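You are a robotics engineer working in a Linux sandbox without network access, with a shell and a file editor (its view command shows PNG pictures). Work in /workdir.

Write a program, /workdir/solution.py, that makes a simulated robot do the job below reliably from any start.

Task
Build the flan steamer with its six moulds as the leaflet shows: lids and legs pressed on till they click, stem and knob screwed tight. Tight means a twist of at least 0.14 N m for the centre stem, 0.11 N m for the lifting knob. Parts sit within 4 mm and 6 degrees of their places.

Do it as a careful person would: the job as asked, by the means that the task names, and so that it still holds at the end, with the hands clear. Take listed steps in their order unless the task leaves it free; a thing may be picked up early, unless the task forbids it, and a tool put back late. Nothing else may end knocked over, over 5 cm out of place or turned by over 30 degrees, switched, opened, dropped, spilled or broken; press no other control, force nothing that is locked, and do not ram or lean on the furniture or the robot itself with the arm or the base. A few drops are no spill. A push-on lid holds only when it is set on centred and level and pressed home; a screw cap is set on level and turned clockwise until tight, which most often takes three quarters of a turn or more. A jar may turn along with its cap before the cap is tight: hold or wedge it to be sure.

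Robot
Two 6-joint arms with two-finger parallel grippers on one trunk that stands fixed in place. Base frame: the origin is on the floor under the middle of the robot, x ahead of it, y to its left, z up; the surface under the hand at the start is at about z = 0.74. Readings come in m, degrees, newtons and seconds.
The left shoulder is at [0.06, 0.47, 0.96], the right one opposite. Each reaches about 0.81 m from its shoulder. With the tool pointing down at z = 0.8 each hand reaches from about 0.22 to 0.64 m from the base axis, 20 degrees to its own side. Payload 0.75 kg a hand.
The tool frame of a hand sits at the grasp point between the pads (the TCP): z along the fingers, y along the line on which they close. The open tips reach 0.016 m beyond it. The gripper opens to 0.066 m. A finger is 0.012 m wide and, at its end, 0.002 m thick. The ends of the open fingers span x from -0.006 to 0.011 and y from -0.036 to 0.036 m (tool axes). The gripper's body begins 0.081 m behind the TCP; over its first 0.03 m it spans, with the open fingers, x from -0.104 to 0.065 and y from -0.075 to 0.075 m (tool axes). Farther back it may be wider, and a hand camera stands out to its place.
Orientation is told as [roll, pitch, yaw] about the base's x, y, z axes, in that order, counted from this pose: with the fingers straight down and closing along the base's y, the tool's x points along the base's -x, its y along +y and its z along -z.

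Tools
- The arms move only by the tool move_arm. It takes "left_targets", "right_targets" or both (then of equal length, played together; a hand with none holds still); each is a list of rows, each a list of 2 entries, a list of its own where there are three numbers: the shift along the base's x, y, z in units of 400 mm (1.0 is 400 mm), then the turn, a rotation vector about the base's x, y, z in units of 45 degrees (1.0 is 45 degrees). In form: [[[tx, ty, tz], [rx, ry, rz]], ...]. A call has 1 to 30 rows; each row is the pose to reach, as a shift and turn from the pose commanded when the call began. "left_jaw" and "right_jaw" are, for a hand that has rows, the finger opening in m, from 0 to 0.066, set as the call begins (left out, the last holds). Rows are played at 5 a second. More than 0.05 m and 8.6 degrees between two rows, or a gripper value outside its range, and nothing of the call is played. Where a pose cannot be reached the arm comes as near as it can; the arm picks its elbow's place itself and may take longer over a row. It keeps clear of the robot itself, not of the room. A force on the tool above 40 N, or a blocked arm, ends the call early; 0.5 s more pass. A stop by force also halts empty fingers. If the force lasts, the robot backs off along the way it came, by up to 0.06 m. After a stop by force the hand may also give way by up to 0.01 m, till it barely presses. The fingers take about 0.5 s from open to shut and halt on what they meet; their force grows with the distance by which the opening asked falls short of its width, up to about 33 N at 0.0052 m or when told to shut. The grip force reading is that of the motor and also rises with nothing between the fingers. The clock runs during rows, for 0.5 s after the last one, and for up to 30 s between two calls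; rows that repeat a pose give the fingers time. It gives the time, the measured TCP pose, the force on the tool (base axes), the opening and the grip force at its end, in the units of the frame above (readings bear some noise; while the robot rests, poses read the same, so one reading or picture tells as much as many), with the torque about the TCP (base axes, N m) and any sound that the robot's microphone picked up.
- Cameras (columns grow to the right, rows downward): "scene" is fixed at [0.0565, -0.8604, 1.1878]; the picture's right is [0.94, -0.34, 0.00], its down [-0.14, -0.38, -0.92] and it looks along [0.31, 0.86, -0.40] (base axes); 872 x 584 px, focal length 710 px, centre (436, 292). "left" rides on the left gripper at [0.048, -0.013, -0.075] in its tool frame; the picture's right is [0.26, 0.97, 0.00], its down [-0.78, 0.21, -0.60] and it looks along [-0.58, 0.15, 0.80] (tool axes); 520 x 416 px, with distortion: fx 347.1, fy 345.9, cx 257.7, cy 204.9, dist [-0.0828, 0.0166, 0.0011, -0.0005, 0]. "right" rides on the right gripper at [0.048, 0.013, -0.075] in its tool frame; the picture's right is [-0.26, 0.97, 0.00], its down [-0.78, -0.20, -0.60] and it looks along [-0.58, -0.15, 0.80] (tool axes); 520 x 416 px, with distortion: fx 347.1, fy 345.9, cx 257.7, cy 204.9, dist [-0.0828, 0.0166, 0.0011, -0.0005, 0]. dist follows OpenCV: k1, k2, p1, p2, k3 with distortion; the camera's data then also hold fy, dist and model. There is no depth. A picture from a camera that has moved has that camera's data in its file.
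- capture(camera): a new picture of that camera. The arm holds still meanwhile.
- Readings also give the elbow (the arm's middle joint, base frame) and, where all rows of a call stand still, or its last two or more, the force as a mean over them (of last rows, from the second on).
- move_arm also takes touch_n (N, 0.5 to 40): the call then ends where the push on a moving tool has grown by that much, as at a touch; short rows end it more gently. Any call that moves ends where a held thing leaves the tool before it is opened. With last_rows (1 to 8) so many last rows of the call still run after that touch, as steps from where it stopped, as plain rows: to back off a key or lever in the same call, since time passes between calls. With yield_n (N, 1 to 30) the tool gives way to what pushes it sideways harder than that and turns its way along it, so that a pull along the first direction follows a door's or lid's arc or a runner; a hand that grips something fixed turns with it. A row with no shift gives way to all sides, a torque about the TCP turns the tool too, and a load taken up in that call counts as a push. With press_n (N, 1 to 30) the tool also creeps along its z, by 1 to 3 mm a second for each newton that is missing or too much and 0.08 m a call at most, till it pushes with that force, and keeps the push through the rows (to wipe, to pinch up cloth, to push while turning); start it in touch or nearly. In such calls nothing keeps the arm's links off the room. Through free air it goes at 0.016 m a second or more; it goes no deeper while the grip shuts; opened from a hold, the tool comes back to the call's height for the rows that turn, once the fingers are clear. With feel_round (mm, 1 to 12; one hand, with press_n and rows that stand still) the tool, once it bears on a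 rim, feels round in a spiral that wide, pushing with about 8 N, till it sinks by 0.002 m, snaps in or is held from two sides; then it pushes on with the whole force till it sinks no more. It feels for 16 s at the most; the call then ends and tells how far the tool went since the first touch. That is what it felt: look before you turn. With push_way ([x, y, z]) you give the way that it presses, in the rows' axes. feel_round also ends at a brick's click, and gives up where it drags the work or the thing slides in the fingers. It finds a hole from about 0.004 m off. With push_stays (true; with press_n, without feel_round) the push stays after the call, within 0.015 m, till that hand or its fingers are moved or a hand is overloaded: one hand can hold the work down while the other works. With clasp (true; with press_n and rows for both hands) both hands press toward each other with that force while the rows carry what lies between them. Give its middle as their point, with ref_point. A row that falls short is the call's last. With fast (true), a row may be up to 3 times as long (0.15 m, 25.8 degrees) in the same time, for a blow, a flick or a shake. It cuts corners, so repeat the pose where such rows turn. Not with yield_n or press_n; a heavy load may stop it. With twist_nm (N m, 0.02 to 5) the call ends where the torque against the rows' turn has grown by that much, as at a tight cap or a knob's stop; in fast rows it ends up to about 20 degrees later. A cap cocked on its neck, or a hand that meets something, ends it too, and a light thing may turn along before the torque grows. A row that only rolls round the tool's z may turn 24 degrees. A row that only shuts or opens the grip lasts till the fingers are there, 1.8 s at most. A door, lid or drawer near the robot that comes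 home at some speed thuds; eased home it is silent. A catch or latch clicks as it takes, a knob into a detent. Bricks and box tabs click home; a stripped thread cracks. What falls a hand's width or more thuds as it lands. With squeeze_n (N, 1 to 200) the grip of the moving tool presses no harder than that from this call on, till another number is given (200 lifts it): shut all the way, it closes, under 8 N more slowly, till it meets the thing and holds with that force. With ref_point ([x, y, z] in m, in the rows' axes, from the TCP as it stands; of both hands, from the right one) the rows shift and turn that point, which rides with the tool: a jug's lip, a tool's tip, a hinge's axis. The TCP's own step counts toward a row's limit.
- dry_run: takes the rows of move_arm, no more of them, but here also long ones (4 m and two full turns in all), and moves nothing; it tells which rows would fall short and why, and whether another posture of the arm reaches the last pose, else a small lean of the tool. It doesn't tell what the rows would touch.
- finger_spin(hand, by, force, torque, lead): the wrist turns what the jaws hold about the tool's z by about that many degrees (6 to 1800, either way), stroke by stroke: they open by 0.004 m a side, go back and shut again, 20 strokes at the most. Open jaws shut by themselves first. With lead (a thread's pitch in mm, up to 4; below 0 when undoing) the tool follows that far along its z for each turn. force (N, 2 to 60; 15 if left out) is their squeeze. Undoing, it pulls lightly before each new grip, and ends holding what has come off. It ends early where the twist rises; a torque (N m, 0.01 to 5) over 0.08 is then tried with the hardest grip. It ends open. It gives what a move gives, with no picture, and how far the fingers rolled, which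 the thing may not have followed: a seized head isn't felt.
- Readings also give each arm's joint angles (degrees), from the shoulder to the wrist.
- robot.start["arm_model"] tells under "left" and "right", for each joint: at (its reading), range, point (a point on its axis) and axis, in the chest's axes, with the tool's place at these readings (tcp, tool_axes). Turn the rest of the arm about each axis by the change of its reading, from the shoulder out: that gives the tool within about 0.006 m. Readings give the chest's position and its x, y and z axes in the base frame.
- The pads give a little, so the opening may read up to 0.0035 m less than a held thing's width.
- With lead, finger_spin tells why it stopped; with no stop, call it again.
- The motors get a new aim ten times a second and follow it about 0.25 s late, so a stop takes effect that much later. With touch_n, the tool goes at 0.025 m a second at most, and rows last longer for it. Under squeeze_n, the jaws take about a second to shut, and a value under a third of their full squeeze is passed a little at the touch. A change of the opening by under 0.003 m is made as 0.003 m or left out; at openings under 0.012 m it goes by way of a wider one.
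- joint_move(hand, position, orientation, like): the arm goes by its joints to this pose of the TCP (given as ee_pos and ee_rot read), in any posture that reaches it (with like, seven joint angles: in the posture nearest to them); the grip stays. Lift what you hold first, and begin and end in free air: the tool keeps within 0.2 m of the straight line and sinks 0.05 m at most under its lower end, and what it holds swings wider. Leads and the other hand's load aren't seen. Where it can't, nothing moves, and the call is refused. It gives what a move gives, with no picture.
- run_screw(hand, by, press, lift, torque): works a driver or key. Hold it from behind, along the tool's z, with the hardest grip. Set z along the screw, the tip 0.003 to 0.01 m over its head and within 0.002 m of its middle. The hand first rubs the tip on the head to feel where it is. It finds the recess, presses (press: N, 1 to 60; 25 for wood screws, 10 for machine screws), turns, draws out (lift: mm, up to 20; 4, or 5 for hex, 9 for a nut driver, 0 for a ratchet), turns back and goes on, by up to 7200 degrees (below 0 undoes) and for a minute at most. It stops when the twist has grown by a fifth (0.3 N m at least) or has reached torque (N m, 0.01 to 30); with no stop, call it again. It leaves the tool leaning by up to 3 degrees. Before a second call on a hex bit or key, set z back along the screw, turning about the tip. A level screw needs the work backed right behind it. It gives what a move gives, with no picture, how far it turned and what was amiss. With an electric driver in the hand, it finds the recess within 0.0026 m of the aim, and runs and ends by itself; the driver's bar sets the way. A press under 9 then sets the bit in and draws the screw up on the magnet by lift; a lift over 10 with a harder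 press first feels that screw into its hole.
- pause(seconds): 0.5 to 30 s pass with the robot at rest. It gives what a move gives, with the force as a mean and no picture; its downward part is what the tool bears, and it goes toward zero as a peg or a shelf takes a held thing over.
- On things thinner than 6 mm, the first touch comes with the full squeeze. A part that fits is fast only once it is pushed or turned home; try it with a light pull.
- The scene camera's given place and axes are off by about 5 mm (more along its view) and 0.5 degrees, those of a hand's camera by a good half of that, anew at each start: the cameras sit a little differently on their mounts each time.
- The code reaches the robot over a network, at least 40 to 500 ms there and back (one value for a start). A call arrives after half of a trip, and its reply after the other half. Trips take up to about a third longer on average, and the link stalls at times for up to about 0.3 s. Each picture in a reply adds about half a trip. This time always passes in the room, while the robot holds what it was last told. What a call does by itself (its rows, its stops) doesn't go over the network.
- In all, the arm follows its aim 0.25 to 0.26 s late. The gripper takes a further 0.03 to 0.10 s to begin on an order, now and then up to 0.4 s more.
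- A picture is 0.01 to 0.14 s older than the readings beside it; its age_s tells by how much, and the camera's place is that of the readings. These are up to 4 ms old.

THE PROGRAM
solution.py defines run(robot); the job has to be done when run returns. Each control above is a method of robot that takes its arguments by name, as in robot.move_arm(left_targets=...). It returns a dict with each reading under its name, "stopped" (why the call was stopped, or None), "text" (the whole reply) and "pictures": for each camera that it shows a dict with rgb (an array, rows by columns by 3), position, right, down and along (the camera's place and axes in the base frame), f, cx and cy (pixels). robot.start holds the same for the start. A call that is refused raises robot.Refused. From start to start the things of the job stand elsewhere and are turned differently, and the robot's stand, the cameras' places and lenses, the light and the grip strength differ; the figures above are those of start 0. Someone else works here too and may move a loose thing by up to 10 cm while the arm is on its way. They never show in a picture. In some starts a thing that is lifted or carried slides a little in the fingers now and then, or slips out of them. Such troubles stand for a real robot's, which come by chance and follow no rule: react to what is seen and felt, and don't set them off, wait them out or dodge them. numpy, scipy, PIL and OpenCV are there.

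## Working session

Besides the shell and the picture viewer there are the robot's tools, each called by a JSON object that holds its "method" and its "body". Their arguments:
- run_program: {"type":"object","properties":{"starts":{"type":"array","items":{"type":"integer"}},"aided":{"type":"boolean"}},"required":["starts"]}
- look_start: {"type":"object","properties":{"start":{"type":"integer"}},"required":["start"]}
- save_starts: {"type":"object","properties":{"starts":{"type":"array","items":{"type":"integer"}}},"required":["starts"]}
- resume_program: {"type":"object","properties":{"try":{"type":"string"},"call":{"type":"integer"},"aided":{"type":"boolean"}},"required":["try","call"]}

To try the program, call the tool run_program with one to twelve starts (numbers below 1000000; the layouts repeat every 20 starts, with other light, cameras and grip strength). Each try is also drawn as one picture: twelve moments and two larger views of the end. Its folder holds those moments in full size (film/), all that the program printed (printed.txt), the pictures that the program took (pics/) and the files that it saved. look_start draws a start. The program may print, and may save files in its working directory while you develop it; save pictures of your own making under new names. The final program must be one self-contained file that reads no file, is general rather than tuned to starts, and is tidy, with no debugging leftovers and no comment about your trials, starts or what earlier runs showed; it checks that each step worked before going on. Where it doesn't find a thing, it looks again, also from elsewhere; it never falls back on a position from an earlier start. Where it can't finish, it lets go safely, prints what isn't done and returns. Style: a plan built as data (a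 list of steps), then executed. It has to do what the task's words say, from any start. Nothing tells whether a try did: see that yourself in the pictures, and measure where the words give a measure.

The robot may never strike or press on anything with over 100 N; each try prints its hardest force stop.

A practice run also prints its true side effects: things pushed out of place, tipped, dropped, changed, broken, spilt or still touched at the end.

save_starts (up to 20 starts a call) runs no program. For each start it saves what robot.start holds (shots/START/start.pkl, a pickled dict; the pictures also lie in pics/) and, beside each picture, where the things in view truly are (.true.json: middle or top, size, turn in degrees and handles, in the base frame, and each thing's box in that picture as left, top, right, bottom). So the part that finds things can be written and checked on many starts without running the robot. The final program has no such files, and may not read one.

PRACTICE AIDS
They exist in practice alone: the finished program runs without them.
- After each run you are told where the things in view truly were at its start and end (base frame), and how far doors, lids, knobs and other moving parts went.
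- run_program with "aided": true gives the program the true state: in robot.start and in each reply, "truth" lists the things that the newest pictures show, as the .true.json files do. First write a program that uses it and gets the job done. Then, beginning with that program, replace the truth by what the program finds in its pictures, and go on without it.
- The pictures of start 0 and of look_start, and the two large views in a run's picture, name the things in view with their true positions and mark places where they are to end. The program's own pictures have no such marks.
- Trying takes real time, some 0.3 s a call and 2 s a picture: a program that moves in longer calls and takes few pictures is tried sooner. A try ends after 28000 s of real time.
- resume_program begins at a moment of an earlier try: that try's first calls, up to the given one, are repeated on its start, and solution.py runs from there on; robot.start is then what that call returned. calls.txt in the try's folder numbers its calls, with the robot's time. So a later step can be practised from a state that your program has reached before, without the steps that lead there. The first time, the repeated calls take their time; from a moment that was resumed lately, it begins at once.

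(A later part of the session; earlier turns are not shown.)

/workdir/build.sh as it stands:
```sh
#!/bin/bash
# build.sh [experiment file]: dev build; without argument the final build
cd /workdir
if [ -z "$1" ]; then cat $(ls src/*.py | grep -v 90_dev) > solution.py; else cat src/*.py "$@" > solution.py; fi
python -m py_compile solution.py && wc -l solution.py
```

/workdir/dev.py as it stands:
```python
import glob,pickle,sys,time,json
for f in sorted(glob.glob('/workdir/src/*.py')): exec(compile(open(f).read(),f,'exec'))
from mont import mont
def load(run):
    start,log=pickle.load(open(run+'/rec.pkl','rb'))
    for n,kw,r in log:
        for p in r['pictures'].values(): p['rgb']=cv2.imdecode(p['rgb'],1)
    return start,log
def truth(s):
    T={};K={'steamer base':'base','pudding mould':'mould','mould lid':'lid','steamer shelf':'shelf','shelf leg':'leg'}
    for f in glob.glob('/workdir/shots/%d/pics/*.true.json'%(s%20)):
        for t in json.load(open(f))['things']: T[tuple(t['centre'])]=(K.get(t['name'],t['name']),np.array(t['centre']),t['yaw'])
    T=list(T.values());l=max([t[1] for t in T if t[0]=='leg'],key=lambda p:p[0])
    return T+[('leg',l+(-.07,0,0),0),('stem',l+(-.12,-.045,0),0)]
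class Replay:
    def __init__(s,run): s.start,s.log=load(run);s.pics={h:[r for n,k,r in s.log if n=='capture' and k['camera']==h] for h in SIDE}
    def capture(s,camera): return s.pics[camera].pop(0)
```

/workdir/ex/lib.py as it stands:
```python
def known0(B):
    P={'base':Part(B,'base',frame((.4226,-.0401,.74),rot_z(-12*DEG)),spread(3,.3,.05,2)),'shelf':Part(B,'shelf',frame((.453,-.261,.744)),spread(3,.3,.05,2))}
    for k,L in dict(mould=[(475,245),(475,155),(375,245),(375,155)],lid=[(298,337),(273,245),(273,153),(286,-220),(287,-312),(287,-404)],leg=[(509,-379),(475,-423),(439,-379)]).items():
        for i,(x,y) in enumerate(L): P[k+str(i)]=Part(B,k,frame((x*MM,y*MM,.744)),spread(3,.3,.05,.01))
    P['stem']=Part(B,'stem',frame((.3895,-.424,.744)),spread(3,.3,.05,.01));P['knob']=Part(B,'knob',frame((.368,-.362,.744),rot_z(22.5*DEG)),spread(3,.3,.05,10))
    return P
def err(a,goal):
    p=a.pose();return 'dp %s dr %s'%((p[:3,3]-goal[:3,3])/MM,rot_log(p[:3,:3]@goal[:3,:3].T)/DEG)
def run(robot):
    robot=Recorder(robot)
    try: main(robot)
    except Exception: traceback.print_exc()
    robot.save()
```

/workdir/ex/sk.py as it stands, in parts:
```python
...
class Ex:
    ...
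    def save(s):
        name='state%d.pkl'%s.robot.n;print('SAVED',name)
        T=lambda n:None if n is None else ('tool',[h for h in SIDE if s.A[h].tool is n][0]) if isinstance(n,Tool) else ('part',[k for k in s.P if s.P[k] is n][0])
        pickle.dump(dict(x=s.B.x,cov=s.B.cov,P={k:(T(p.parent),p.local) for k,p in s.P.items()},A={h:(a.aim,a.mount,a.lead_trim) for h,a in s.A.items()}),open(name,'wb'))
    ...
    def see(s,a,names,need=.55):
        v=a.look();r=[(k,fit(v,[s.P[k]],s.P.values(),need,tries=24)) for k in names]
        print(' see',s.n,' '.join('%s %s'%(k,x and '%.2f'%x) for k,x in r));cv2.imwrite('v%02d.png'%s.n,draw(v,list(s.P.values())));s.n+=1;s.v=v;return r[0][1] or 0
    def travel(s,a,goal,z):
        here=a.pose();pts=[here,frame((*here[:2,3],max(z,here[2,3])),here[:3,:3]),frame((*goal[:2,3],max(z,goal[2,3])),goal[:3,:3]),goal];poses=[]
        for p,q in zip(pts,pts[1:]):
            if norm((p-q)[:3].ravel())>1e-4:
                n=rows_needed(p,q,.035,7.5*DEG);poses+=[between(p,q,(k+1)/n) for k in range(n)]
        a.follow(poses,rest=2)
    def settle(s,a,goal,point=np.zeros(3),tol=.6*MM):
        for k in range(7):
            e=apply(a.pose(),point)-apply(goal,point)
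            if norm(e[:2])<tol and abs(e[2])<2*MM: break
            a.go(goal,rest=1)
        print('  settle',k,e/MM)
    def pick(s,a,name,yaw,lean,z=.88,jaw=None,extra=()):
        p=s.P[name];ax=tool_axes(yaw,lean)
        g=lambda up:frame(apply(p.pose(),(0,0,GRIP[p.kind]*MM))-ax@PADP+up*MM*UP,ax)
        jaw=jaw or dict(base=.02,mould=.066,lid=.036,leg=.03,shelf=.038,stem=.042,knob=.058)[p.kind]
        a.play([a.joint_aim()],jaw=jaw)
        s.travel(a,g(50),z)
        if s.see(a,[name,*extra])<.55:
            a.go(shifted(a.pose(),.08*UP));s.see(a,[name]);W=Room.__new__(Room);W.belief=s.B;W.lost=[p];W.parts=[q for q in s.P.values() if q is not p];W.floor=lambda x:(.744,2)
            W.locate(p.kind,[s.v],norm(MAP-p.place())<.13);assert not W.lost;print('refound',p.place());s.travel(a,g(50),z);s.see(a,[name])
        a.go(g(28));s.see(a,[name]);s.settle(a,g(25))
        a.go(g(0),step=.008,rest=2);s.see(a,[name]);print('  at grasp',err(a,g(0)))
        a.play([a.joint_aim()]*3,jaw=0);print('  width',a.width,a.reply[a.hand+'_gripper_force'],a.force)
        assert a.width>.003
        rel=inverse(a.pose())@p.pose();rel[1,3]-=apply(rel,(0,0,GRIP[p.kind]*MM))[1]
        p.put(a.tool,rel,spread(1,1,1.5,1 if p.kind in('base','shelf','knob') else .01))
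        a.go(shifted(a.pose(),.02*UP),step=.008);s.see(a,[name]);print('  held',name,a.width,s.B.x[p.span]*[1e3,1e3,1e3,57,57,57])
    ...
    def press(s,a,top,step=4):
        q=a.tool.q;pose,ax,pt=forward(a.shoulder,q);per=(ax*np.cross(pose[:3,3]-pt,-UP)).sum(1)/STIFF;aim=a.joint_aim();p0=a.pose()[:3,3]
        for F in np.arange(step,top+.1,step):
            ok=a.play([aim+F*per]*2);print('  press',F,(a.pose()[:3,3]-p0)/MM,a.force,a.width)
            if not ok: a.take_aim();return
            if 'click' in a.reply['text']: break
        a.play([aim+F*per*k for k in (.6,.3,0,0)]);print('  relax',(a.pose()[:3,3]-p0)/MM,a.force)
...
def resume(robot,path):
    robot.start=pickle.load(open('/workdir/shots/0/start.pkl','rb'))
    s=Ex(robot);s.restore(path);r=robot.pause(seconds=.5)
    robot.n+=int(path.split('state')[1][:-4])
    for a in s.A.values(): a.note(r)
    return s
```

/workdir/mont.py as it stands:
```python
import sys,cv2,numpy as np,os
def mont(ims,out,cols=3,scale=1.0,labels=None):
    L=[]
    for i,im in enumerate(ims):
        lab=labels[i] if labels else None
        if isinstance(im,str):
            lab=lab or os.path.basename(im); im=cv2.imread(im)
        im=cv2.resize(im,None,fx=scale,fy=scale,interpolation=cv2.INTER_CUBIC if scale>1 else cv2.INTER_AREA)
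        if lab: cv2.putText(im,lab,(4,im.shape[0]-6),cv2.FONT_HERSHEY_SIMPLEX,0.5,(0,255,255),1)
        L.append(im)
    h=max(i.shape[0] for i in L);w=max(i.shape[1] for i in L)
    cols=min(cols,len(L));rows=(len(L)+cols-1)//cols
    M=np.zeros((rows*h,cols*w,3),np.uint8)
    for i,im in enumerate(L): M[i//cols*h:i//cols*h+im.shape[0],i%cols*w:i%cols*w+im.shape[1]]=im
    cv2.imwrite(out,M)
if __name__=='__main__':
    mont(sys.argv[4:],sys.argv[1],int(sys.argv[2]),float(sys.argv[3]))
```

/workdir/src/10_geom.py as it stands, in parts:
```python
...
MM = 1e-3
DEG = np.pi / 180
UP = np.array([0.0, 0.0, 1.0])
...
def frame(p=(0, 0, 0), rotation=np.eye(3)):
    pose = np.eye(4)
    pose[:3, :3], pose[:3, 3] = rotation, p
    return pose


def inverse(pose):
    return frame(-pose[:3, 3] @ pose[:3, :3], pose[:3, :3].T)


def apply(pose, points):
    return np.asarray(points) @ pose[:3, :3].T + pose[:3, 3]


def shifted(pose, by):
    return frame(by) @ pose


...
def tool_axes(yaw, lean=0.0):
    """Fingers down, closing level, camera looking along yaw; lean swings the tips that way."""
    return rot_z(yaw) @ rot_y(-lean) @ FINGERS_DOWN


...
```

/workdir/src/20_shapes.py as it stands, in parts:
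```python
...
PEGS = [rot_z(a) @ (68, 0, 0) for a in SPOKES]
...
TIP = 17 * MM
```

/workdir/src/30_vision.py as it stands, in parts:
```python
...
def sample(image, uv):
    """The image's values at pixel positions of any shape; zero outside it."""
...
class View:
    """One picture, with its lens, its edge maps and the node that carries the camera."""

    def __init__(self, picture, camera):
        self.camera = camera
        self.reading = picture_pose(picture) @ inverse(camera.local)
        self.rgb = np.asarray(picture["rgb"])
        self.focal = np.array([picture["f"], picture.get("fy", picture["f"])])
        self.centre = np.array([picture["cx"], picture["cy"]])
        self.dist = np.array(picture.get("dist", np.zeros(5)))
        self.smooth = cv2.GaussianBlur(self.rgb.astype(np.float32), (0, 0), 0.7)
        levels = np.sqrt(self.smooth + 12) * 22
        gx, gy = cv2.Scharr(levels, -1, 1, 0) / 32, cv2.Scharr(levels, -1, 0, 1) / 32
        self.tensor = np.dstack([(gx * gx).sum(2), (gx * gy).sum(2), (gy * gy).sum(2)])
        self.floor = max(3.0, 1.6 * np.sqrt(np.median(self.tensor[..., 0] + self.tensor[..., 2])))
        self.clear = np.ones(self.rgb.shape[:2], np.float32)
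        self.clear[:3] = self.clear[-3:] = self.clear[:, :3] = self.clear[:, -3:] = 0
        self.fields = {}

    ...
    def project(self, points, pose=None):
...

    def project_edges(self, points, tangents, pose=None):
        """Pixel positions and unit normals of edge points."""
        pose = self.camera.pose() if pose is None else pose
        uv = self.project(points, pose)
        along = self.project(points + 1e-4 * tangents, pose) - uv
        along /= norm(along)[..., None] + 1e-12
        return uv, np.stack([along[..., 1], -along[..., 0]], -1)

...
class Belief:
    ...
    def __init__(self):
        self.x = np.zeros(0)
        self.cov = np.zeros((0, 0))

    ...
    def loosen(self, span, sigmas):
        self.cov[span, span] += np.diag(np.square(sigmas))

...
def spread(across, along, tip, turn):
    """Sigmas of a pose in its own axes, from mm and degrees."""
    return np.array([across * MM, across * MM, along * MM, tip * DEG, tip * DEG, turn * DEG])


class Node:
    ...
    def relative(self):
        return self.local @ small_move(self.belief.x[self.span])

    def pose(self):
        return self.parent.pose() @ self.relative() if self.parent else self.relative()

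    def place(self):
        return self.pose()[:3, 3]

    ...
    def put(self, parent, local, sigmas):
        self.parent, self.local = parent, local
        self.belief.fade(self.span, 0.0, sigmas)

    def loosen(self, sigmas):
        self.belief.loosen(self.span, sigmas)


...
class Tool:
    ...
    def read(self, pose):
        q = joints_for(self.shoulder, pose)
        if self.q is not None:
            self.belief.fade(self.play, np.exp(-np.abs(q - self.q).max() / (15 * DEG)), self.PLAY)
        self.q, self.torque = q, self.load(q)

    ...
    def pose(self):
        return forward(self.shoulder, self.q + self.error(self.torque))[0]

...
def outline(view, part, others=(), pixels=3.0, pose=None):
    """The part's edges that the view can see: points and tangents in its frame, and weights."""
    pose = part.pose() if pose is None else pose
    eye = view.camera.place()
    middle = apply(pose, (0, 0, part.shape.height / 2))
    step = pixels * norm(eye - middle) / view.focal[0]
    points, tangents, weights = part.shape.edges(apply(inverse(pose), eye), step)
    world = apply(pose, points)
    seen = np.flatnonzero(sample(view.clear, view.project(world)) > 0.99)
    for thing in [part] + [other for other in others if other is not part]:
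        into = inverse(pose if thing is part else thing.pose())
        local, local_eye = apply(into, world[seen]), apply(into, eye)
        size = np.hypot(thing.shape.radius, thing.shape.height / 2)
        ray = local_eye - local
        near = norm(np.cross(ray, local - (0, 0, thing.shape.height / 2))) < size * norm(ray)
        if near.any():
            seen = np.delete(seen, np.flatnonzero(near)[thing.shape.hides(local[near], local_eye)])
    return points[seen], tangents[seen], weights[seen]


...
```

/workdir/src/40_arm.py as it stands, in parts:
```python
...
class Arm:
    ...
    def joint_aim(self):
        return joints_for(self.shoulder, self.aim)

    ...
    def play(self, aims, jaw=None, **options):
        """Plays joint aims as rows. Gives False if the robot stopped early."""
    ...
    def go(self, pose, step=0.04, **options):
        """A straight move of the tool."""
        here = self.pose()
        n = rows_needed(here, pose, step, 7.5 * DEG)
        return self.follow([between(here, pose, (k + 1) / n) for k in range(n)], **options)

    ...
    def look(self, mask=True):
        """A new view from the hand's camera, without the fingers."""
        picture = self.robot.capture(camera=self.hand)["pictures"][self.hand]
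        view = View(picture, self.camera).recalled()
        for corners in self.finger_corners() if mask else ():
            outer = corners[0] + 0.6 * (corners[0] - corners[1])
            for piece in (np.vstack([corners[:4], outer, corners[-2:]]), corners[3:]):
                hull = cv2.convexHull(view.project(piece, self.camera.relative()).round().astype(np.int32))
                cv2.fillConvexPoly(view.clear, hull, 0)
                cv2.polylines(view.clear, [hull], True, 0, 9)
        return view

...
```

```bash
cd /workdir
python - <<'E'
from dev import *
S,L=load('runs/013_start0');P=[p['rgb'][::-1,::-1,::-1] for n,k,r in L for p in r['pictures'].values()]
I=[cv2.imread('runs/013_start0/v%02d.png'%k) for k in range(19)]
mont([np.ascontiguousarray(X[k][170:400,170:330]) for X in (P,I) for k in (13,14,15,16,17)],'tmp/m.png',5,2)
E
```

```text
(no output)
```

View /workdir/tmp/m.png

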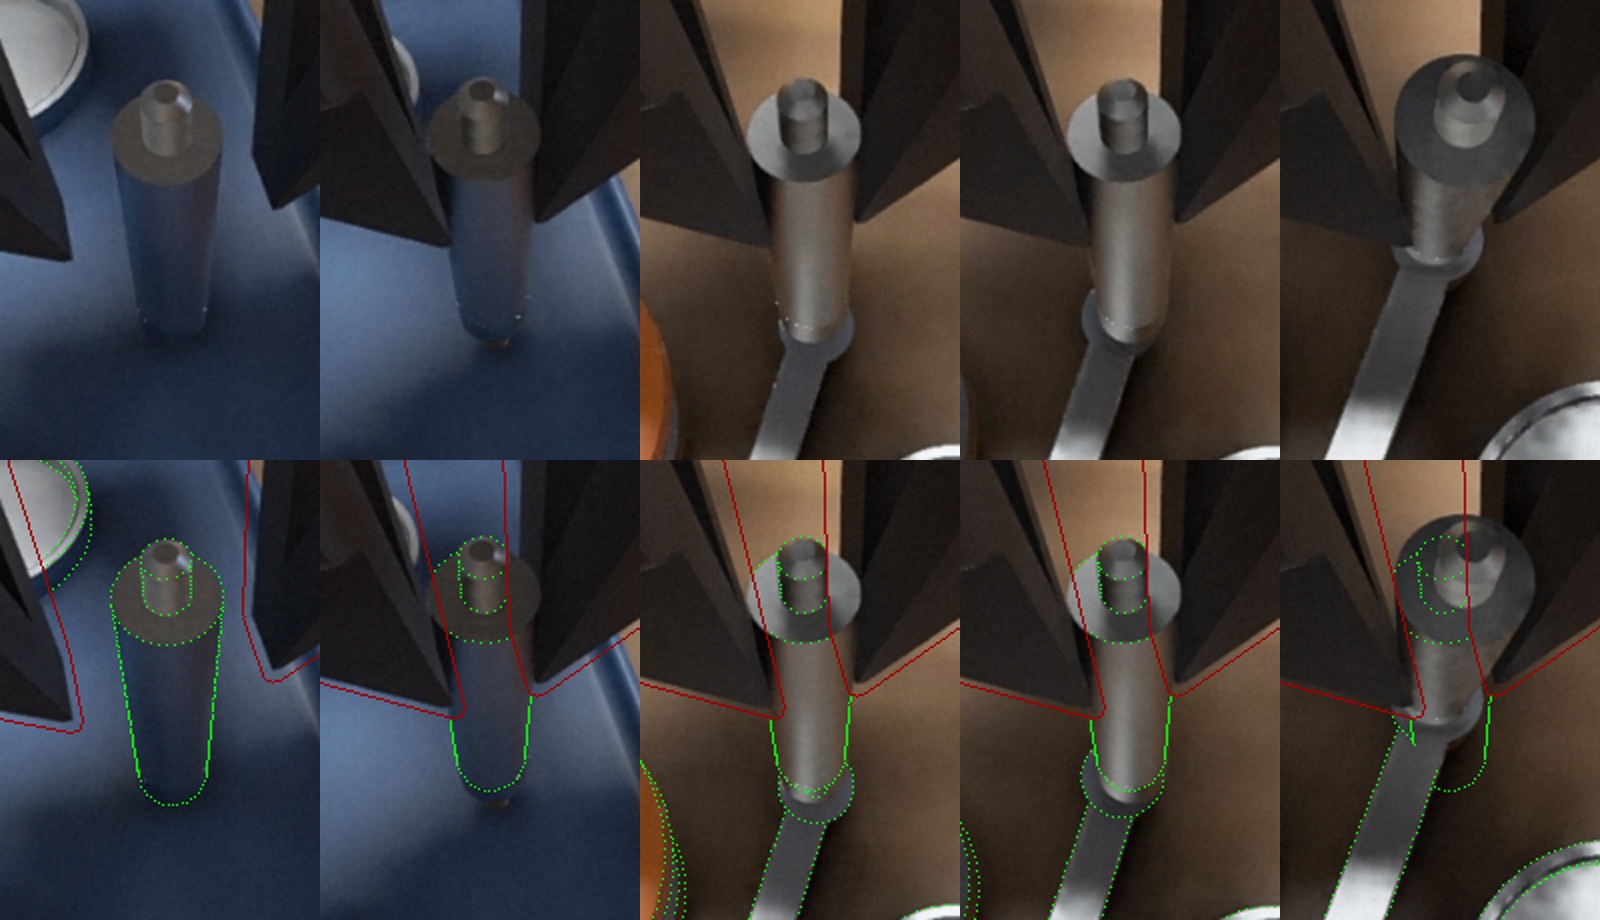

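```bash
cd /workdir
python - <<'E'
s=open('/workdir/src/30_vision.py').read()
s=s.replace('''        self.clear = np.ones(self.rgb.shape[:2], np.float32)
        self.clear[:3] = self.clear[-3:] = self.clear[:, :3] = self.clear[:, -3:] = 0
''','''        self.inside = np.pad(np.ones(np.subtract(self.rgb.shape[:2], 6), np.float32), 3)
        self.clear, self.opening = self.inside.copy(), opening
''').replace("def __init__(self, picture, camera):","def __init__(self, picture, camera, opening):")
s=s.replace('''    def project_edges(''','''    def shows(self, points):
        """Which points are in the picture and not behind a finger."""
        uv = self.project(points)
        between_pads = np.abs(apply(inverse(self.camera.parent.pose()), points)[:, 1]) < self.opening / 2 + 2 * MM
        return np.where(between_pads, sample(self.inside, uv), sample(self.clear, uv)) > 0.99

    def project_edges(''')
s=s.replace("seen = np.flatnonzero(sample(view.clear, view.project(world)) > 0.99)","seen = np.flatnonzero(view.shows(world))")
open('/workdir/src/30_vision.py','w').write(s)
s=open('/workdir/src/40_arm.py').read()
s=s.replace("View(picture, self.camera)","View(picture, self.camera, self.width)")
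open('/workdir/src/40_arm.py','w').write(s)
s=open('/workdir/ex/sk.py').read()
s=s.replace("p.put(a.tool,rel,spread(1,1,1.5,","p.put(a.tool,rel,spread(.6,.5,.4,").replace("if 'click' in a.reply['text']: break","if 'snap' in a.reply['text']: break")
s+='''
def pinpress(s,a,name,yaw,lean=0):
    p=s.P[name];ax=tool_axes(yaw,lean);g=lambda up:frame(apply(p.pose(),(0,0,.068+up*MM))-ax@(3.7*MM,0,TIP),ax)
    s.settle(a,g(5));a.go(g(2));a.play([a.joint_aim()]*3,jaw=0);print('  pin',a.width);a.go(g(-1));s.see(a,[name]);s.press(a,36)
    a.play([a.joint_aim()]*2,jaw=.03);a.go(shifted(a.pose(),.03*UP));p.loosen(spread(.5,1.5,.5,0));s.see(a,[name,'base']);print(p.relative()[:3,3]/MM)
'''
open('/workdir/ex/sk.py','w').write(s)
E
cat > ex/e4.py <<'E'
def main(robot):
    s=resume(robot,'/workdir/runs/013_start0/state110.pkl');L,R=s.A['left'],s.A['right'];P=s.P
    s.travel(R,frame((.45,-.33,.95),tool_axes(0*DEG)),.95);s.see(R,['shelf','leg0','leg1','leg2','stem'])
    for k,(y1,y2) in enumerate(((90,20),(90,40),(90,60))):
        n='leg%d'%k;s.pick(R,n,y1*DEG,0,z=.96)
        s.place(R,n,'base',frame(PEGS[k]*MM+(0,0,.013)),y2*DEG,0,9,z=.96,press=12)
        pinpress(s,R,n,y2*DEG)
    s.save()
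E
./build.sh ex/lib.py ex/sk.py ex/e4.py; head -3 runs/013_start0/calls.txt;  tail -2 runs/013_start0/calls.txt
```

```text
1048 solution.py
1 0.9 s joint_move
2 1.1 s capture
3 2.5 s joint_move
146 205.8 s move_arm
147 206.0 s capture
```

```bash
cd /workdir; ls; wc -l src/* ex/*; ls runs
```

```text
__pycache__
a1.py
a2.py
a3.py
build.sh
dev.py
ex
exp.py
explib.py
f1.py
f2.py
g1.py
g2.py
g3.py
g4.py
g5.py
g6.py
g7.py
kin.py
mont.py
pics
runs
shots
solution.py
src
start0
tmp
vis0.py
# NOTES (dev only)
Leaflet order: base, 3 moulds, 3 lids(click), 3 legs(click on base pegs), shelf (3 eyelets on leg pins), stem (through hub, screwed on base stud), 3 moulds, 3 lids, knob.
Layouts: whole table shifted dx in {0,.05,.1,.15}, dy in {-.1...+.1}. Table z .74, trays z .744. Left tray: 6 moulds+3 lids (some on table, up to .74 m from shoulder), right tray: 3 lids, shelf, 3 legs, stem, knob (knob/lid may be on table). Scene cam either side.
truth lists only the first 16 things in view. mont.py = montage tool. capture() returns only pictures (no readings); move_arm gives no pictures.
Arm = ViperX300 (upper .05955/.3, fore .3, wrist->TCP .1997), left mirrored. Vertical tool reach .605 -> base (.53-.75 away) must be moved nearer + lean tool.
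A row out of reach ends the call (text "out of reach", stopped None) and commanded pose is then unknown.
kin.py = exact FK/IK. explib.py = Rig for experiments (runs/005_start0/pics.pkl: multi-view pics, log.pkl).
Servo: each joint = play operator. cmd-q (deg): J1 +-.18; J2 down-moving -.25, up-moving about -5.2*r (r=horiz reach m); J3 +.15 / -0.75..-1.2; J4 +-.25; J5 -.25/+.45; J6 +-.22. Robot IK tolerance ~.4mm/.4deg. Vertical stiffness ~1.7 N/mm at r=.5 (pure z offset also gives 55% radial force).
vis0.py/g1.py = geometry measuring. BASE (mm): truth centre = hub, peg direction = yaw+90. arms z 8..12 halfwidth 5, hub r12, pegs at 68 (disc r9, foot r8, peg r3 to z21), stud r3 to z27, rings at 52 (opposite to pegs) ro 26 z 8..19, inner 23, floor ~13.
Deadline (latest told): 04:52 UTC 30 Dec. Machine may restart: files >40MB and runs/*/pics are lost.
True vs read pose: constant joint offsets (up to 3.5deg, TCP pos err small) + small flex + camera mount (~3mm) explain to .5mm/.15deg -> self-calibrate with EKF.
DESIGN: src/*.py concatenated by build.sh. One EKF (arm offsets/flex/mount/play + 6dof parts, parent = world/hand/part), edge-model fitting. Move base near table edge first; lean tool outward about closing axis when out of reach; relay far moulds.
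  134 src/10_geom.py
  115 src/20_shapes.py
  336 src/30_vision.py
   97 src/35_finding.py
  144 src/40_arm.py
   88 src/50_room.py
   30 src/90_dev.py
   32 ex/e1.py
   12 ex/e2.py
   19 ex/e3.py
    8 ex/e4.py
   10 ex/e5.py
   13 ex/lib.py
   83 ex/sk.py
 1121 total
003_start0
004_start0
005_start0
006_start0
007_start0
008_start0
009_start0
010_start0
012_start0
012_start17
012_start18
012_start2
012_start3
012_start4
012_start8
012_start9
013_start0
```

```bash
cd /workdir; cat src/10_geom.py src/20_shapes.py
```

```text
"""Builds the two-tier flan steamer with both arms.

The parts are found and followed by fitting their edges to the pictures. The same fit learns how
far the arms truly are from their readings. The job itself is the list PLAN at the end.
"""
import itertools

import cv2
import numpy as np
from scipy.spatial.transform import Rotation

MM = 1e-3
DEG = np.pi / 180
UP = np.array([0.0, 0.0, 1.0])
TABLE_Z = 0.74
TRAY_Z = 0.744


# ---------------------------------------------------------------- frames

def rot_x(a):
    c, s = np.cos(a), np.sin(a)
    return np.array([[1, 0, 0], [0, c, -s], [0, s, c]])


def rot_y(a):
    c, s = np.cos(a), np.sin(a)
    return np.array([[c, 0, s], [0, 1, 0], [-s, 0, c]])


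def rot_z(a):
    c, s = np.cos(a), np.sin(a)
    return np.array([[c, -s, 0], [s, c, 0], [0, 0, 1]])


def rot_exp(vector):
    return cv2.Rodrigues(np.array(vector, float))[0]


def rot_log(matrix):
    return Rotation.from_matrix(matrix).as_rotvec()


def turn_onto(a, b):
    """The smallest rotation that takes direction a to direction b."""
    axis = np.cross(a, b)
    return rot_exp(axis / (norm(axis) + 1e-12) * np.arctan2(norm(axis), a @ b))


def frame(p=(0, 0, 0), rotation=np.eye(3)):
    pose = np.eye(4)
    pose[:3, :3], pose[:3, 3] = rotation, p
    return pose


def inverse(pose):
    return frame(-pose[:3, 3] @ pose[:3, :3], pose[:3, :3].T)


def apply(pose, points):
    return np.asarray(points) @ pose[:3, :3].T + pose[:3, 3]


def shifted(pose, by):
    return frame(by) @ pose


def norm(v):
    return np.linalg.norm(v, axis=-1)


def wrap(angle, period=2 * np.pi):
    return (angle + period / 2) % period - period / 2


def bearing(v):
    return np.arctan2(v[1], v[0])


def tilt(pose):
    return np.arccos(np.clip(pose[2, 2], -1, 1))


def twists(pose):
    """Twists about the base origin for shifts along and turns about a frame's own axes."""
    axes = pose[:3, :3]
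    return np.block([[axes, np.cross(pose[:3, 3], axes.T).T], [np.zeros((3, 3)), axes]])


def small_move(x):
    return frame(x[:3], rot_exp(x[3:]))


# ---------------------------------------------------------------- arm geometry

SIDE = {"left": -1, "right": 1}
UPPER_ARM = np.array([0.05955, 0.0, 0.3])
FOREARM = 0.3
HAND = 0.1997
FINGERS_DOWN = np.diag([-1.0, 1.0, -1.0])


def tool_axes(yaw, lean=0.0):
    """Fingers down, closing level, camera looking along yaw; lean swings the tips that way."""
    return rot_z(yaw) @ rot_y(-lean) @ FINGERS_DOWN


def forward(shoulder, q):
    """The tool's pose, and each joint's axis and a point on it."""
    waist = rot_z(q[0])
    elbow = shoulder + waist @ rot_y(q[1]) @ UPPER_ARM
    fore = waist @ rot_y(q[1] + q[2] - np.pi / 2) @ rot_x(q[3])
    wrist = elbow + fore[:, 0] * FOREARM
    hand = fore @ rot_y(q[4]) @ rot_x(q[5])
    axes = np.array([UP, waist[:, 1], waist[:, 1], fore[:, 0], fore[:, 1], hand[:, 0]])
    points = np.array([shoulder, shoulder, elbow, wrist, wrist, wrist])
    return frame(wrist + hand[:, 0] * HAND, hand @ rot_y(np.pi / 2)), axes, points


def joints_for(shoulder, pose):
    """Joint angles for a tool pose, elbow up; None if it is out of reach."""
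    wrist = pose[:3, 3] - pose[:3, 2] * HAND - shoulder
    upper, crook = norm(UPPER_ARM), np.arctan2(UPPER_ARM[0], UPPER_ARM[2])
    cosine = (wrist @ wrist - upper ** 2 - FOREARM ** 2) / (2 * upper * FOREARM)
    if abs(cosine) > 1:
        return None
    bend = np.arccos(cosine)
    rise = np.arctan2(FOREARM * np.sin(bend), upper + FOREARM * cosine)
    q = [bearing(wrist), np.arctan2(norm(wrist[:2]), wrist[2]) - rise - crook, bend + crook]
    m = (rot_z(q[0]) @ rot_y(q[1] + q[2] - np.pi / 2)).T @ pose[:3, :3] @ rot_y(-np.pi / 2)
    return np.array(q + [np.arctan2(m[1, 0], -m[2, 0]), np.arccos(np.clip(m[0, 0], -1, 1)),
                         np.arctan2(m[0, 1], m[0, 2])])


# ---------------------------------------------------------------- shapes of the parts

class Shape:
    """A part made of turned bodies and flat bars, given in mm with the origin under its middle.

    A body is (x, y, profile). The profile runs from the bottom up the outside and down the inside
    as (radius, height, weight); the weight says how well that corner shows as an edge.
    A bar is (bearing, from radius, to radius, half width, bottom, top). An octagon is (radius, height).
    """

    def __init__(self, bodies, bars=(), octagons=()):
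        self.octagons = MM * np.array(octagons)
        self.circles = np.array([(x * MM, y * MM, r * MM, z * MM, w)
                                 for x, y, profile in bodies for r, z, w in profile if w])
        self.bands = MM * np.array([(x, y, a[0], a[1], b[0], b[1] + 0.01 * (a[1] == b[1]))
                                    for x, y, profile in bodies for a, b in zip(profile, profile[1:])])
        self.columns = MM * np.array([(x, y, 0, max(r for r, _, _ in profile)) for x, y, profile in bodies])
        self.bars = [(rot_z(bar[0]), *(MM * np.array(bar[1:]))) for bar in bars]
        self.radius = (norm(self.bands[:, :2]) + self.bands[:, [2, 4]].max(1)).max()
        self.height = self.bands[:, [3, 5]].max()

    def edges(self, eye, step):
        """Points, tangents and weights of the edges seen from eye, hidden ones included."""
        found = []

        def add_line(a, b, weight):
            n = max(2, int(norm(b - a) / step))
            along = (np.arange(n)[:, None] + 0.5) / n
            found.append((a + along * (b - a), np.tile((b - a) / norm(b - a), (n, 1)), np.full(n, weight)))

        for x, y, r, z, weight in self.circles:
            n = max(10, int(2 * np.pi * r / step))
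            a = np.arange(n) * 2 * np.pi / n
            found.append((np.c_[x + r * np.cos(a), y + r * np.sin(a), np.full(n, z)],
                          np.c_[-np.sin(a), np.cos(a), np.zeros(n)], np.full(n, weight)))
        for x, y, r0, z0, r1, z1 in self.bands:
            if z1 - z0 < 4 * MM:
                continue
            cosine = (r0 + (r1 - r0) * (eye[2] - z0) / (z1 - z0)) / norm(eye[:2] - (x, y))
            for sign in (-1, 1) if abs(cosine) < 0.97 else ():
                out = rot_z(bearing(eye[:2] - (x, y)) + sign * np.arccos(cosine))[:, 0]
                add_line((x, y, z0) + out * r0, (x, y, z1) + out * r1, 1.0)
        for turn, start, end, half, _, top in self.bars:
            for y in (-half, half):
                add_line(turn @ (start, y, top), turn @ (end, y, top), 1.0)
        for (r, z), k in itertools.product(self.octagons, range(8)):
            add_line(rot_z((k - 0.5) * 45 * DEG) @ (r, 0, z), rot_z((k + 0.5) * 45 * DEG) @ (r, 0, z), 1.0)
        return [np.concatenate(column) for column in zip(*found)]

    def hides(self, points, eye, skip=0.8 * MM):
        """Which of the points this part hides from eye."""
        ray = eye - points
        ray /= norm(ray)[:, None]
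        ray[np.abs(ray[:, 2]) < 1e-6, 2] = 1e-6
        x, y, r0, z0, r1, z1 = self.bands.T[:, :, None]
        t0, t1 = (z0 - points[:, 2]) / ray[:, 2], (z1 - points[:, 2]) / ray[:, 2]
        near, far = np.maximum(np.minimum(t0, t1), skip), np.maximum(t0, t1)
        slope = (r1 - r0) / (z1 - z0)
        dx, dy, r, dr = points[:, 0] - x, points[:, 1] - y, r0 + slope * (points[:, 2] - z0), slope * ray[:, 2]
        a = ray[:, 0] ** 2 + ray[:, 1] ** 2 - dr ** 2 + 1e-12
        b = dx * ray[:, 0] + dy * ray[:, 1] - r * dr
        gaps = np.array([np.hypot(dx + t * ray[:, 0], dy + t * ray[:, 1]) - (r + t * dr)
                         for t in (near, far, np.clip(-b / a, near, far))])
        hidden = ((far > near) & (gaps.min(0) < -0.02 * MM) & (gaps.max(0) > -0.02 * MM)).any(0)
        for turn, _, end, half, bottom, top in self.bars:
            for z in (bottom, top):
                t = (z - points[:, 2]) / ray[:, 2]
                hit = (points + t[:, None] * ray) @ turn
                hidden |= (t > skip) & (hit[:, 0] > 0) & (hit[:, 0] < end) & (np.abs(hit[:, 1]) < half)
        return hidden


SPOKES = [k * 120 * DEG for k in range(3)]
PEGS = [rot_z(a) @ (68, 0, 0) for a in SPOKES]
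SEATS = [rot_z(a) @ (-52, 0, 0) for a in SPOKES]


def spider(z, hub, spoke_end):
    """The base or the shelf: three seats and three spokes whose underside lies at z."""
    seat = [(0, z, 0), (26, z, 0.4), (26.1, z + 10, 1), (24, z + 10, 0), (23, z + 9, 0.4),
            (23, z + 3.6, 0.7), (0, z + 3.6, 0)]
    bodies = [(0, 0, hub)] + [(*p[:2], spoke_end) for p in PEGS] + [(*p[:2], seat) for p in SEATS]
    bars = [(a, 13, 60, 5, z, z + 3) for a in SPOKES] + [(a + np.pi, 13, 26, 5, z, z + 3) for a in SPOKES]
    return Shape(bodies, bars)


SHAPES = {
    "base": spider(10, [(0, 10, 0), (12, 10, 0), (12, 13, 0), (2.9, 13, 0.6), (2.9, 26, 0), (2, 27, 0.3), (0, 27, 0)],
                   [(0, 0, 0), (7.8, 0, 0), (7.8, 10, 0), (9, 10, 0), (9.1, 13, 1), (2.9, 13, 0.6), (2.9, 21, 0.3),
                    (2, 22, 0), (0, 22, 0)]),
    "shelf": spider(0, [(6.5, 0, 0), (11, 0, 0), (11, 3, 0.3), (11, 24, 1), (8, 24, 0), (6.5, 22.6, 0.7), (6.5, 0, 0)],
                    [(3.5, 0, 0), (9, 0, 0.5), (9, 6, 1), (5, 6, 0.4), (3.5, 4.3, 0.6), (3.5, 0, 0)]),
    "mould": Shape([(0, 0, [(0, 0, 0), (20, 0, 0), (21.7, 3, 0.4), (27, 35, 0), (27.1, 42, 1), (24.2, 42, 1),
                            (19.2, 4.5, 0.4), (0, 4.5, 0)])]),
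    "lid": Shape([(0, 0, [(0, 0, 0), (30.5, 0, 0.8), (30.5, 8, 1), (8.5, 10, 0.5), (9, 20.5, 0.6), (7.5, 22, 0),
                          (0, 22, 0)])]),
    "leg": Shape([(0, 0, [(0, 0, 0), (7, 0, 1), (7, 68, 1), (2.9, 68, 0.4), (2.9, 76, 0.3), (2, 77, 0), (0, 77, 0)])]),
    "stem": Shape([(0, 0, [(0, 0, 0), (6, 0, 1), (6, 92, 0), (11.8, 92, 1), (11.8, 144, 1), (2.8, 144, 0.4),
                           (2.8, 154, 0.3), (0, 154, 0)])]),
    "knob": Shape([(0, 0, [(0, 0, 0), (10.5, 0, 0.5), (10.5, 14.5, 0), (18.4, 14.5, 0), (18.4, 18, 0), (18.4, 21, 0),
                           (18.4, 24, 0), (0, 28, 0)])], octagons=[(20, 14.5), (20, 24)]),
}


# Corners of the near and the far finger as the right camera sees them, in mm from the pad's plane:
# the first four are its outline round the tip, the rest its mount.
FINGERS = MM * np.array([
    [(15.7, 14.3, -16.1), (9.2, 0.1, 16.6), (-1.5, 0.2, 17.2), (-20.6, 5.3, -41.4),
     (24, 8, -39), (26, 30, -40), (16, 36, -53), (-10, 30, -60), (-22, 4, -60)],
    [(15.3, -13.3, -15.3), (8.8, 0.4, 16.5), (-1.7, 0.1, 17.1), (-17.8, -3.3, -35.2),
     (20, -1, -35), (22, -32, -33), (17, -40, -42), (-10, -30, -70), (-22, -2, -70)]])
PAD_MIDDLE = 3 * MM
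TIP = 17 * MM
```

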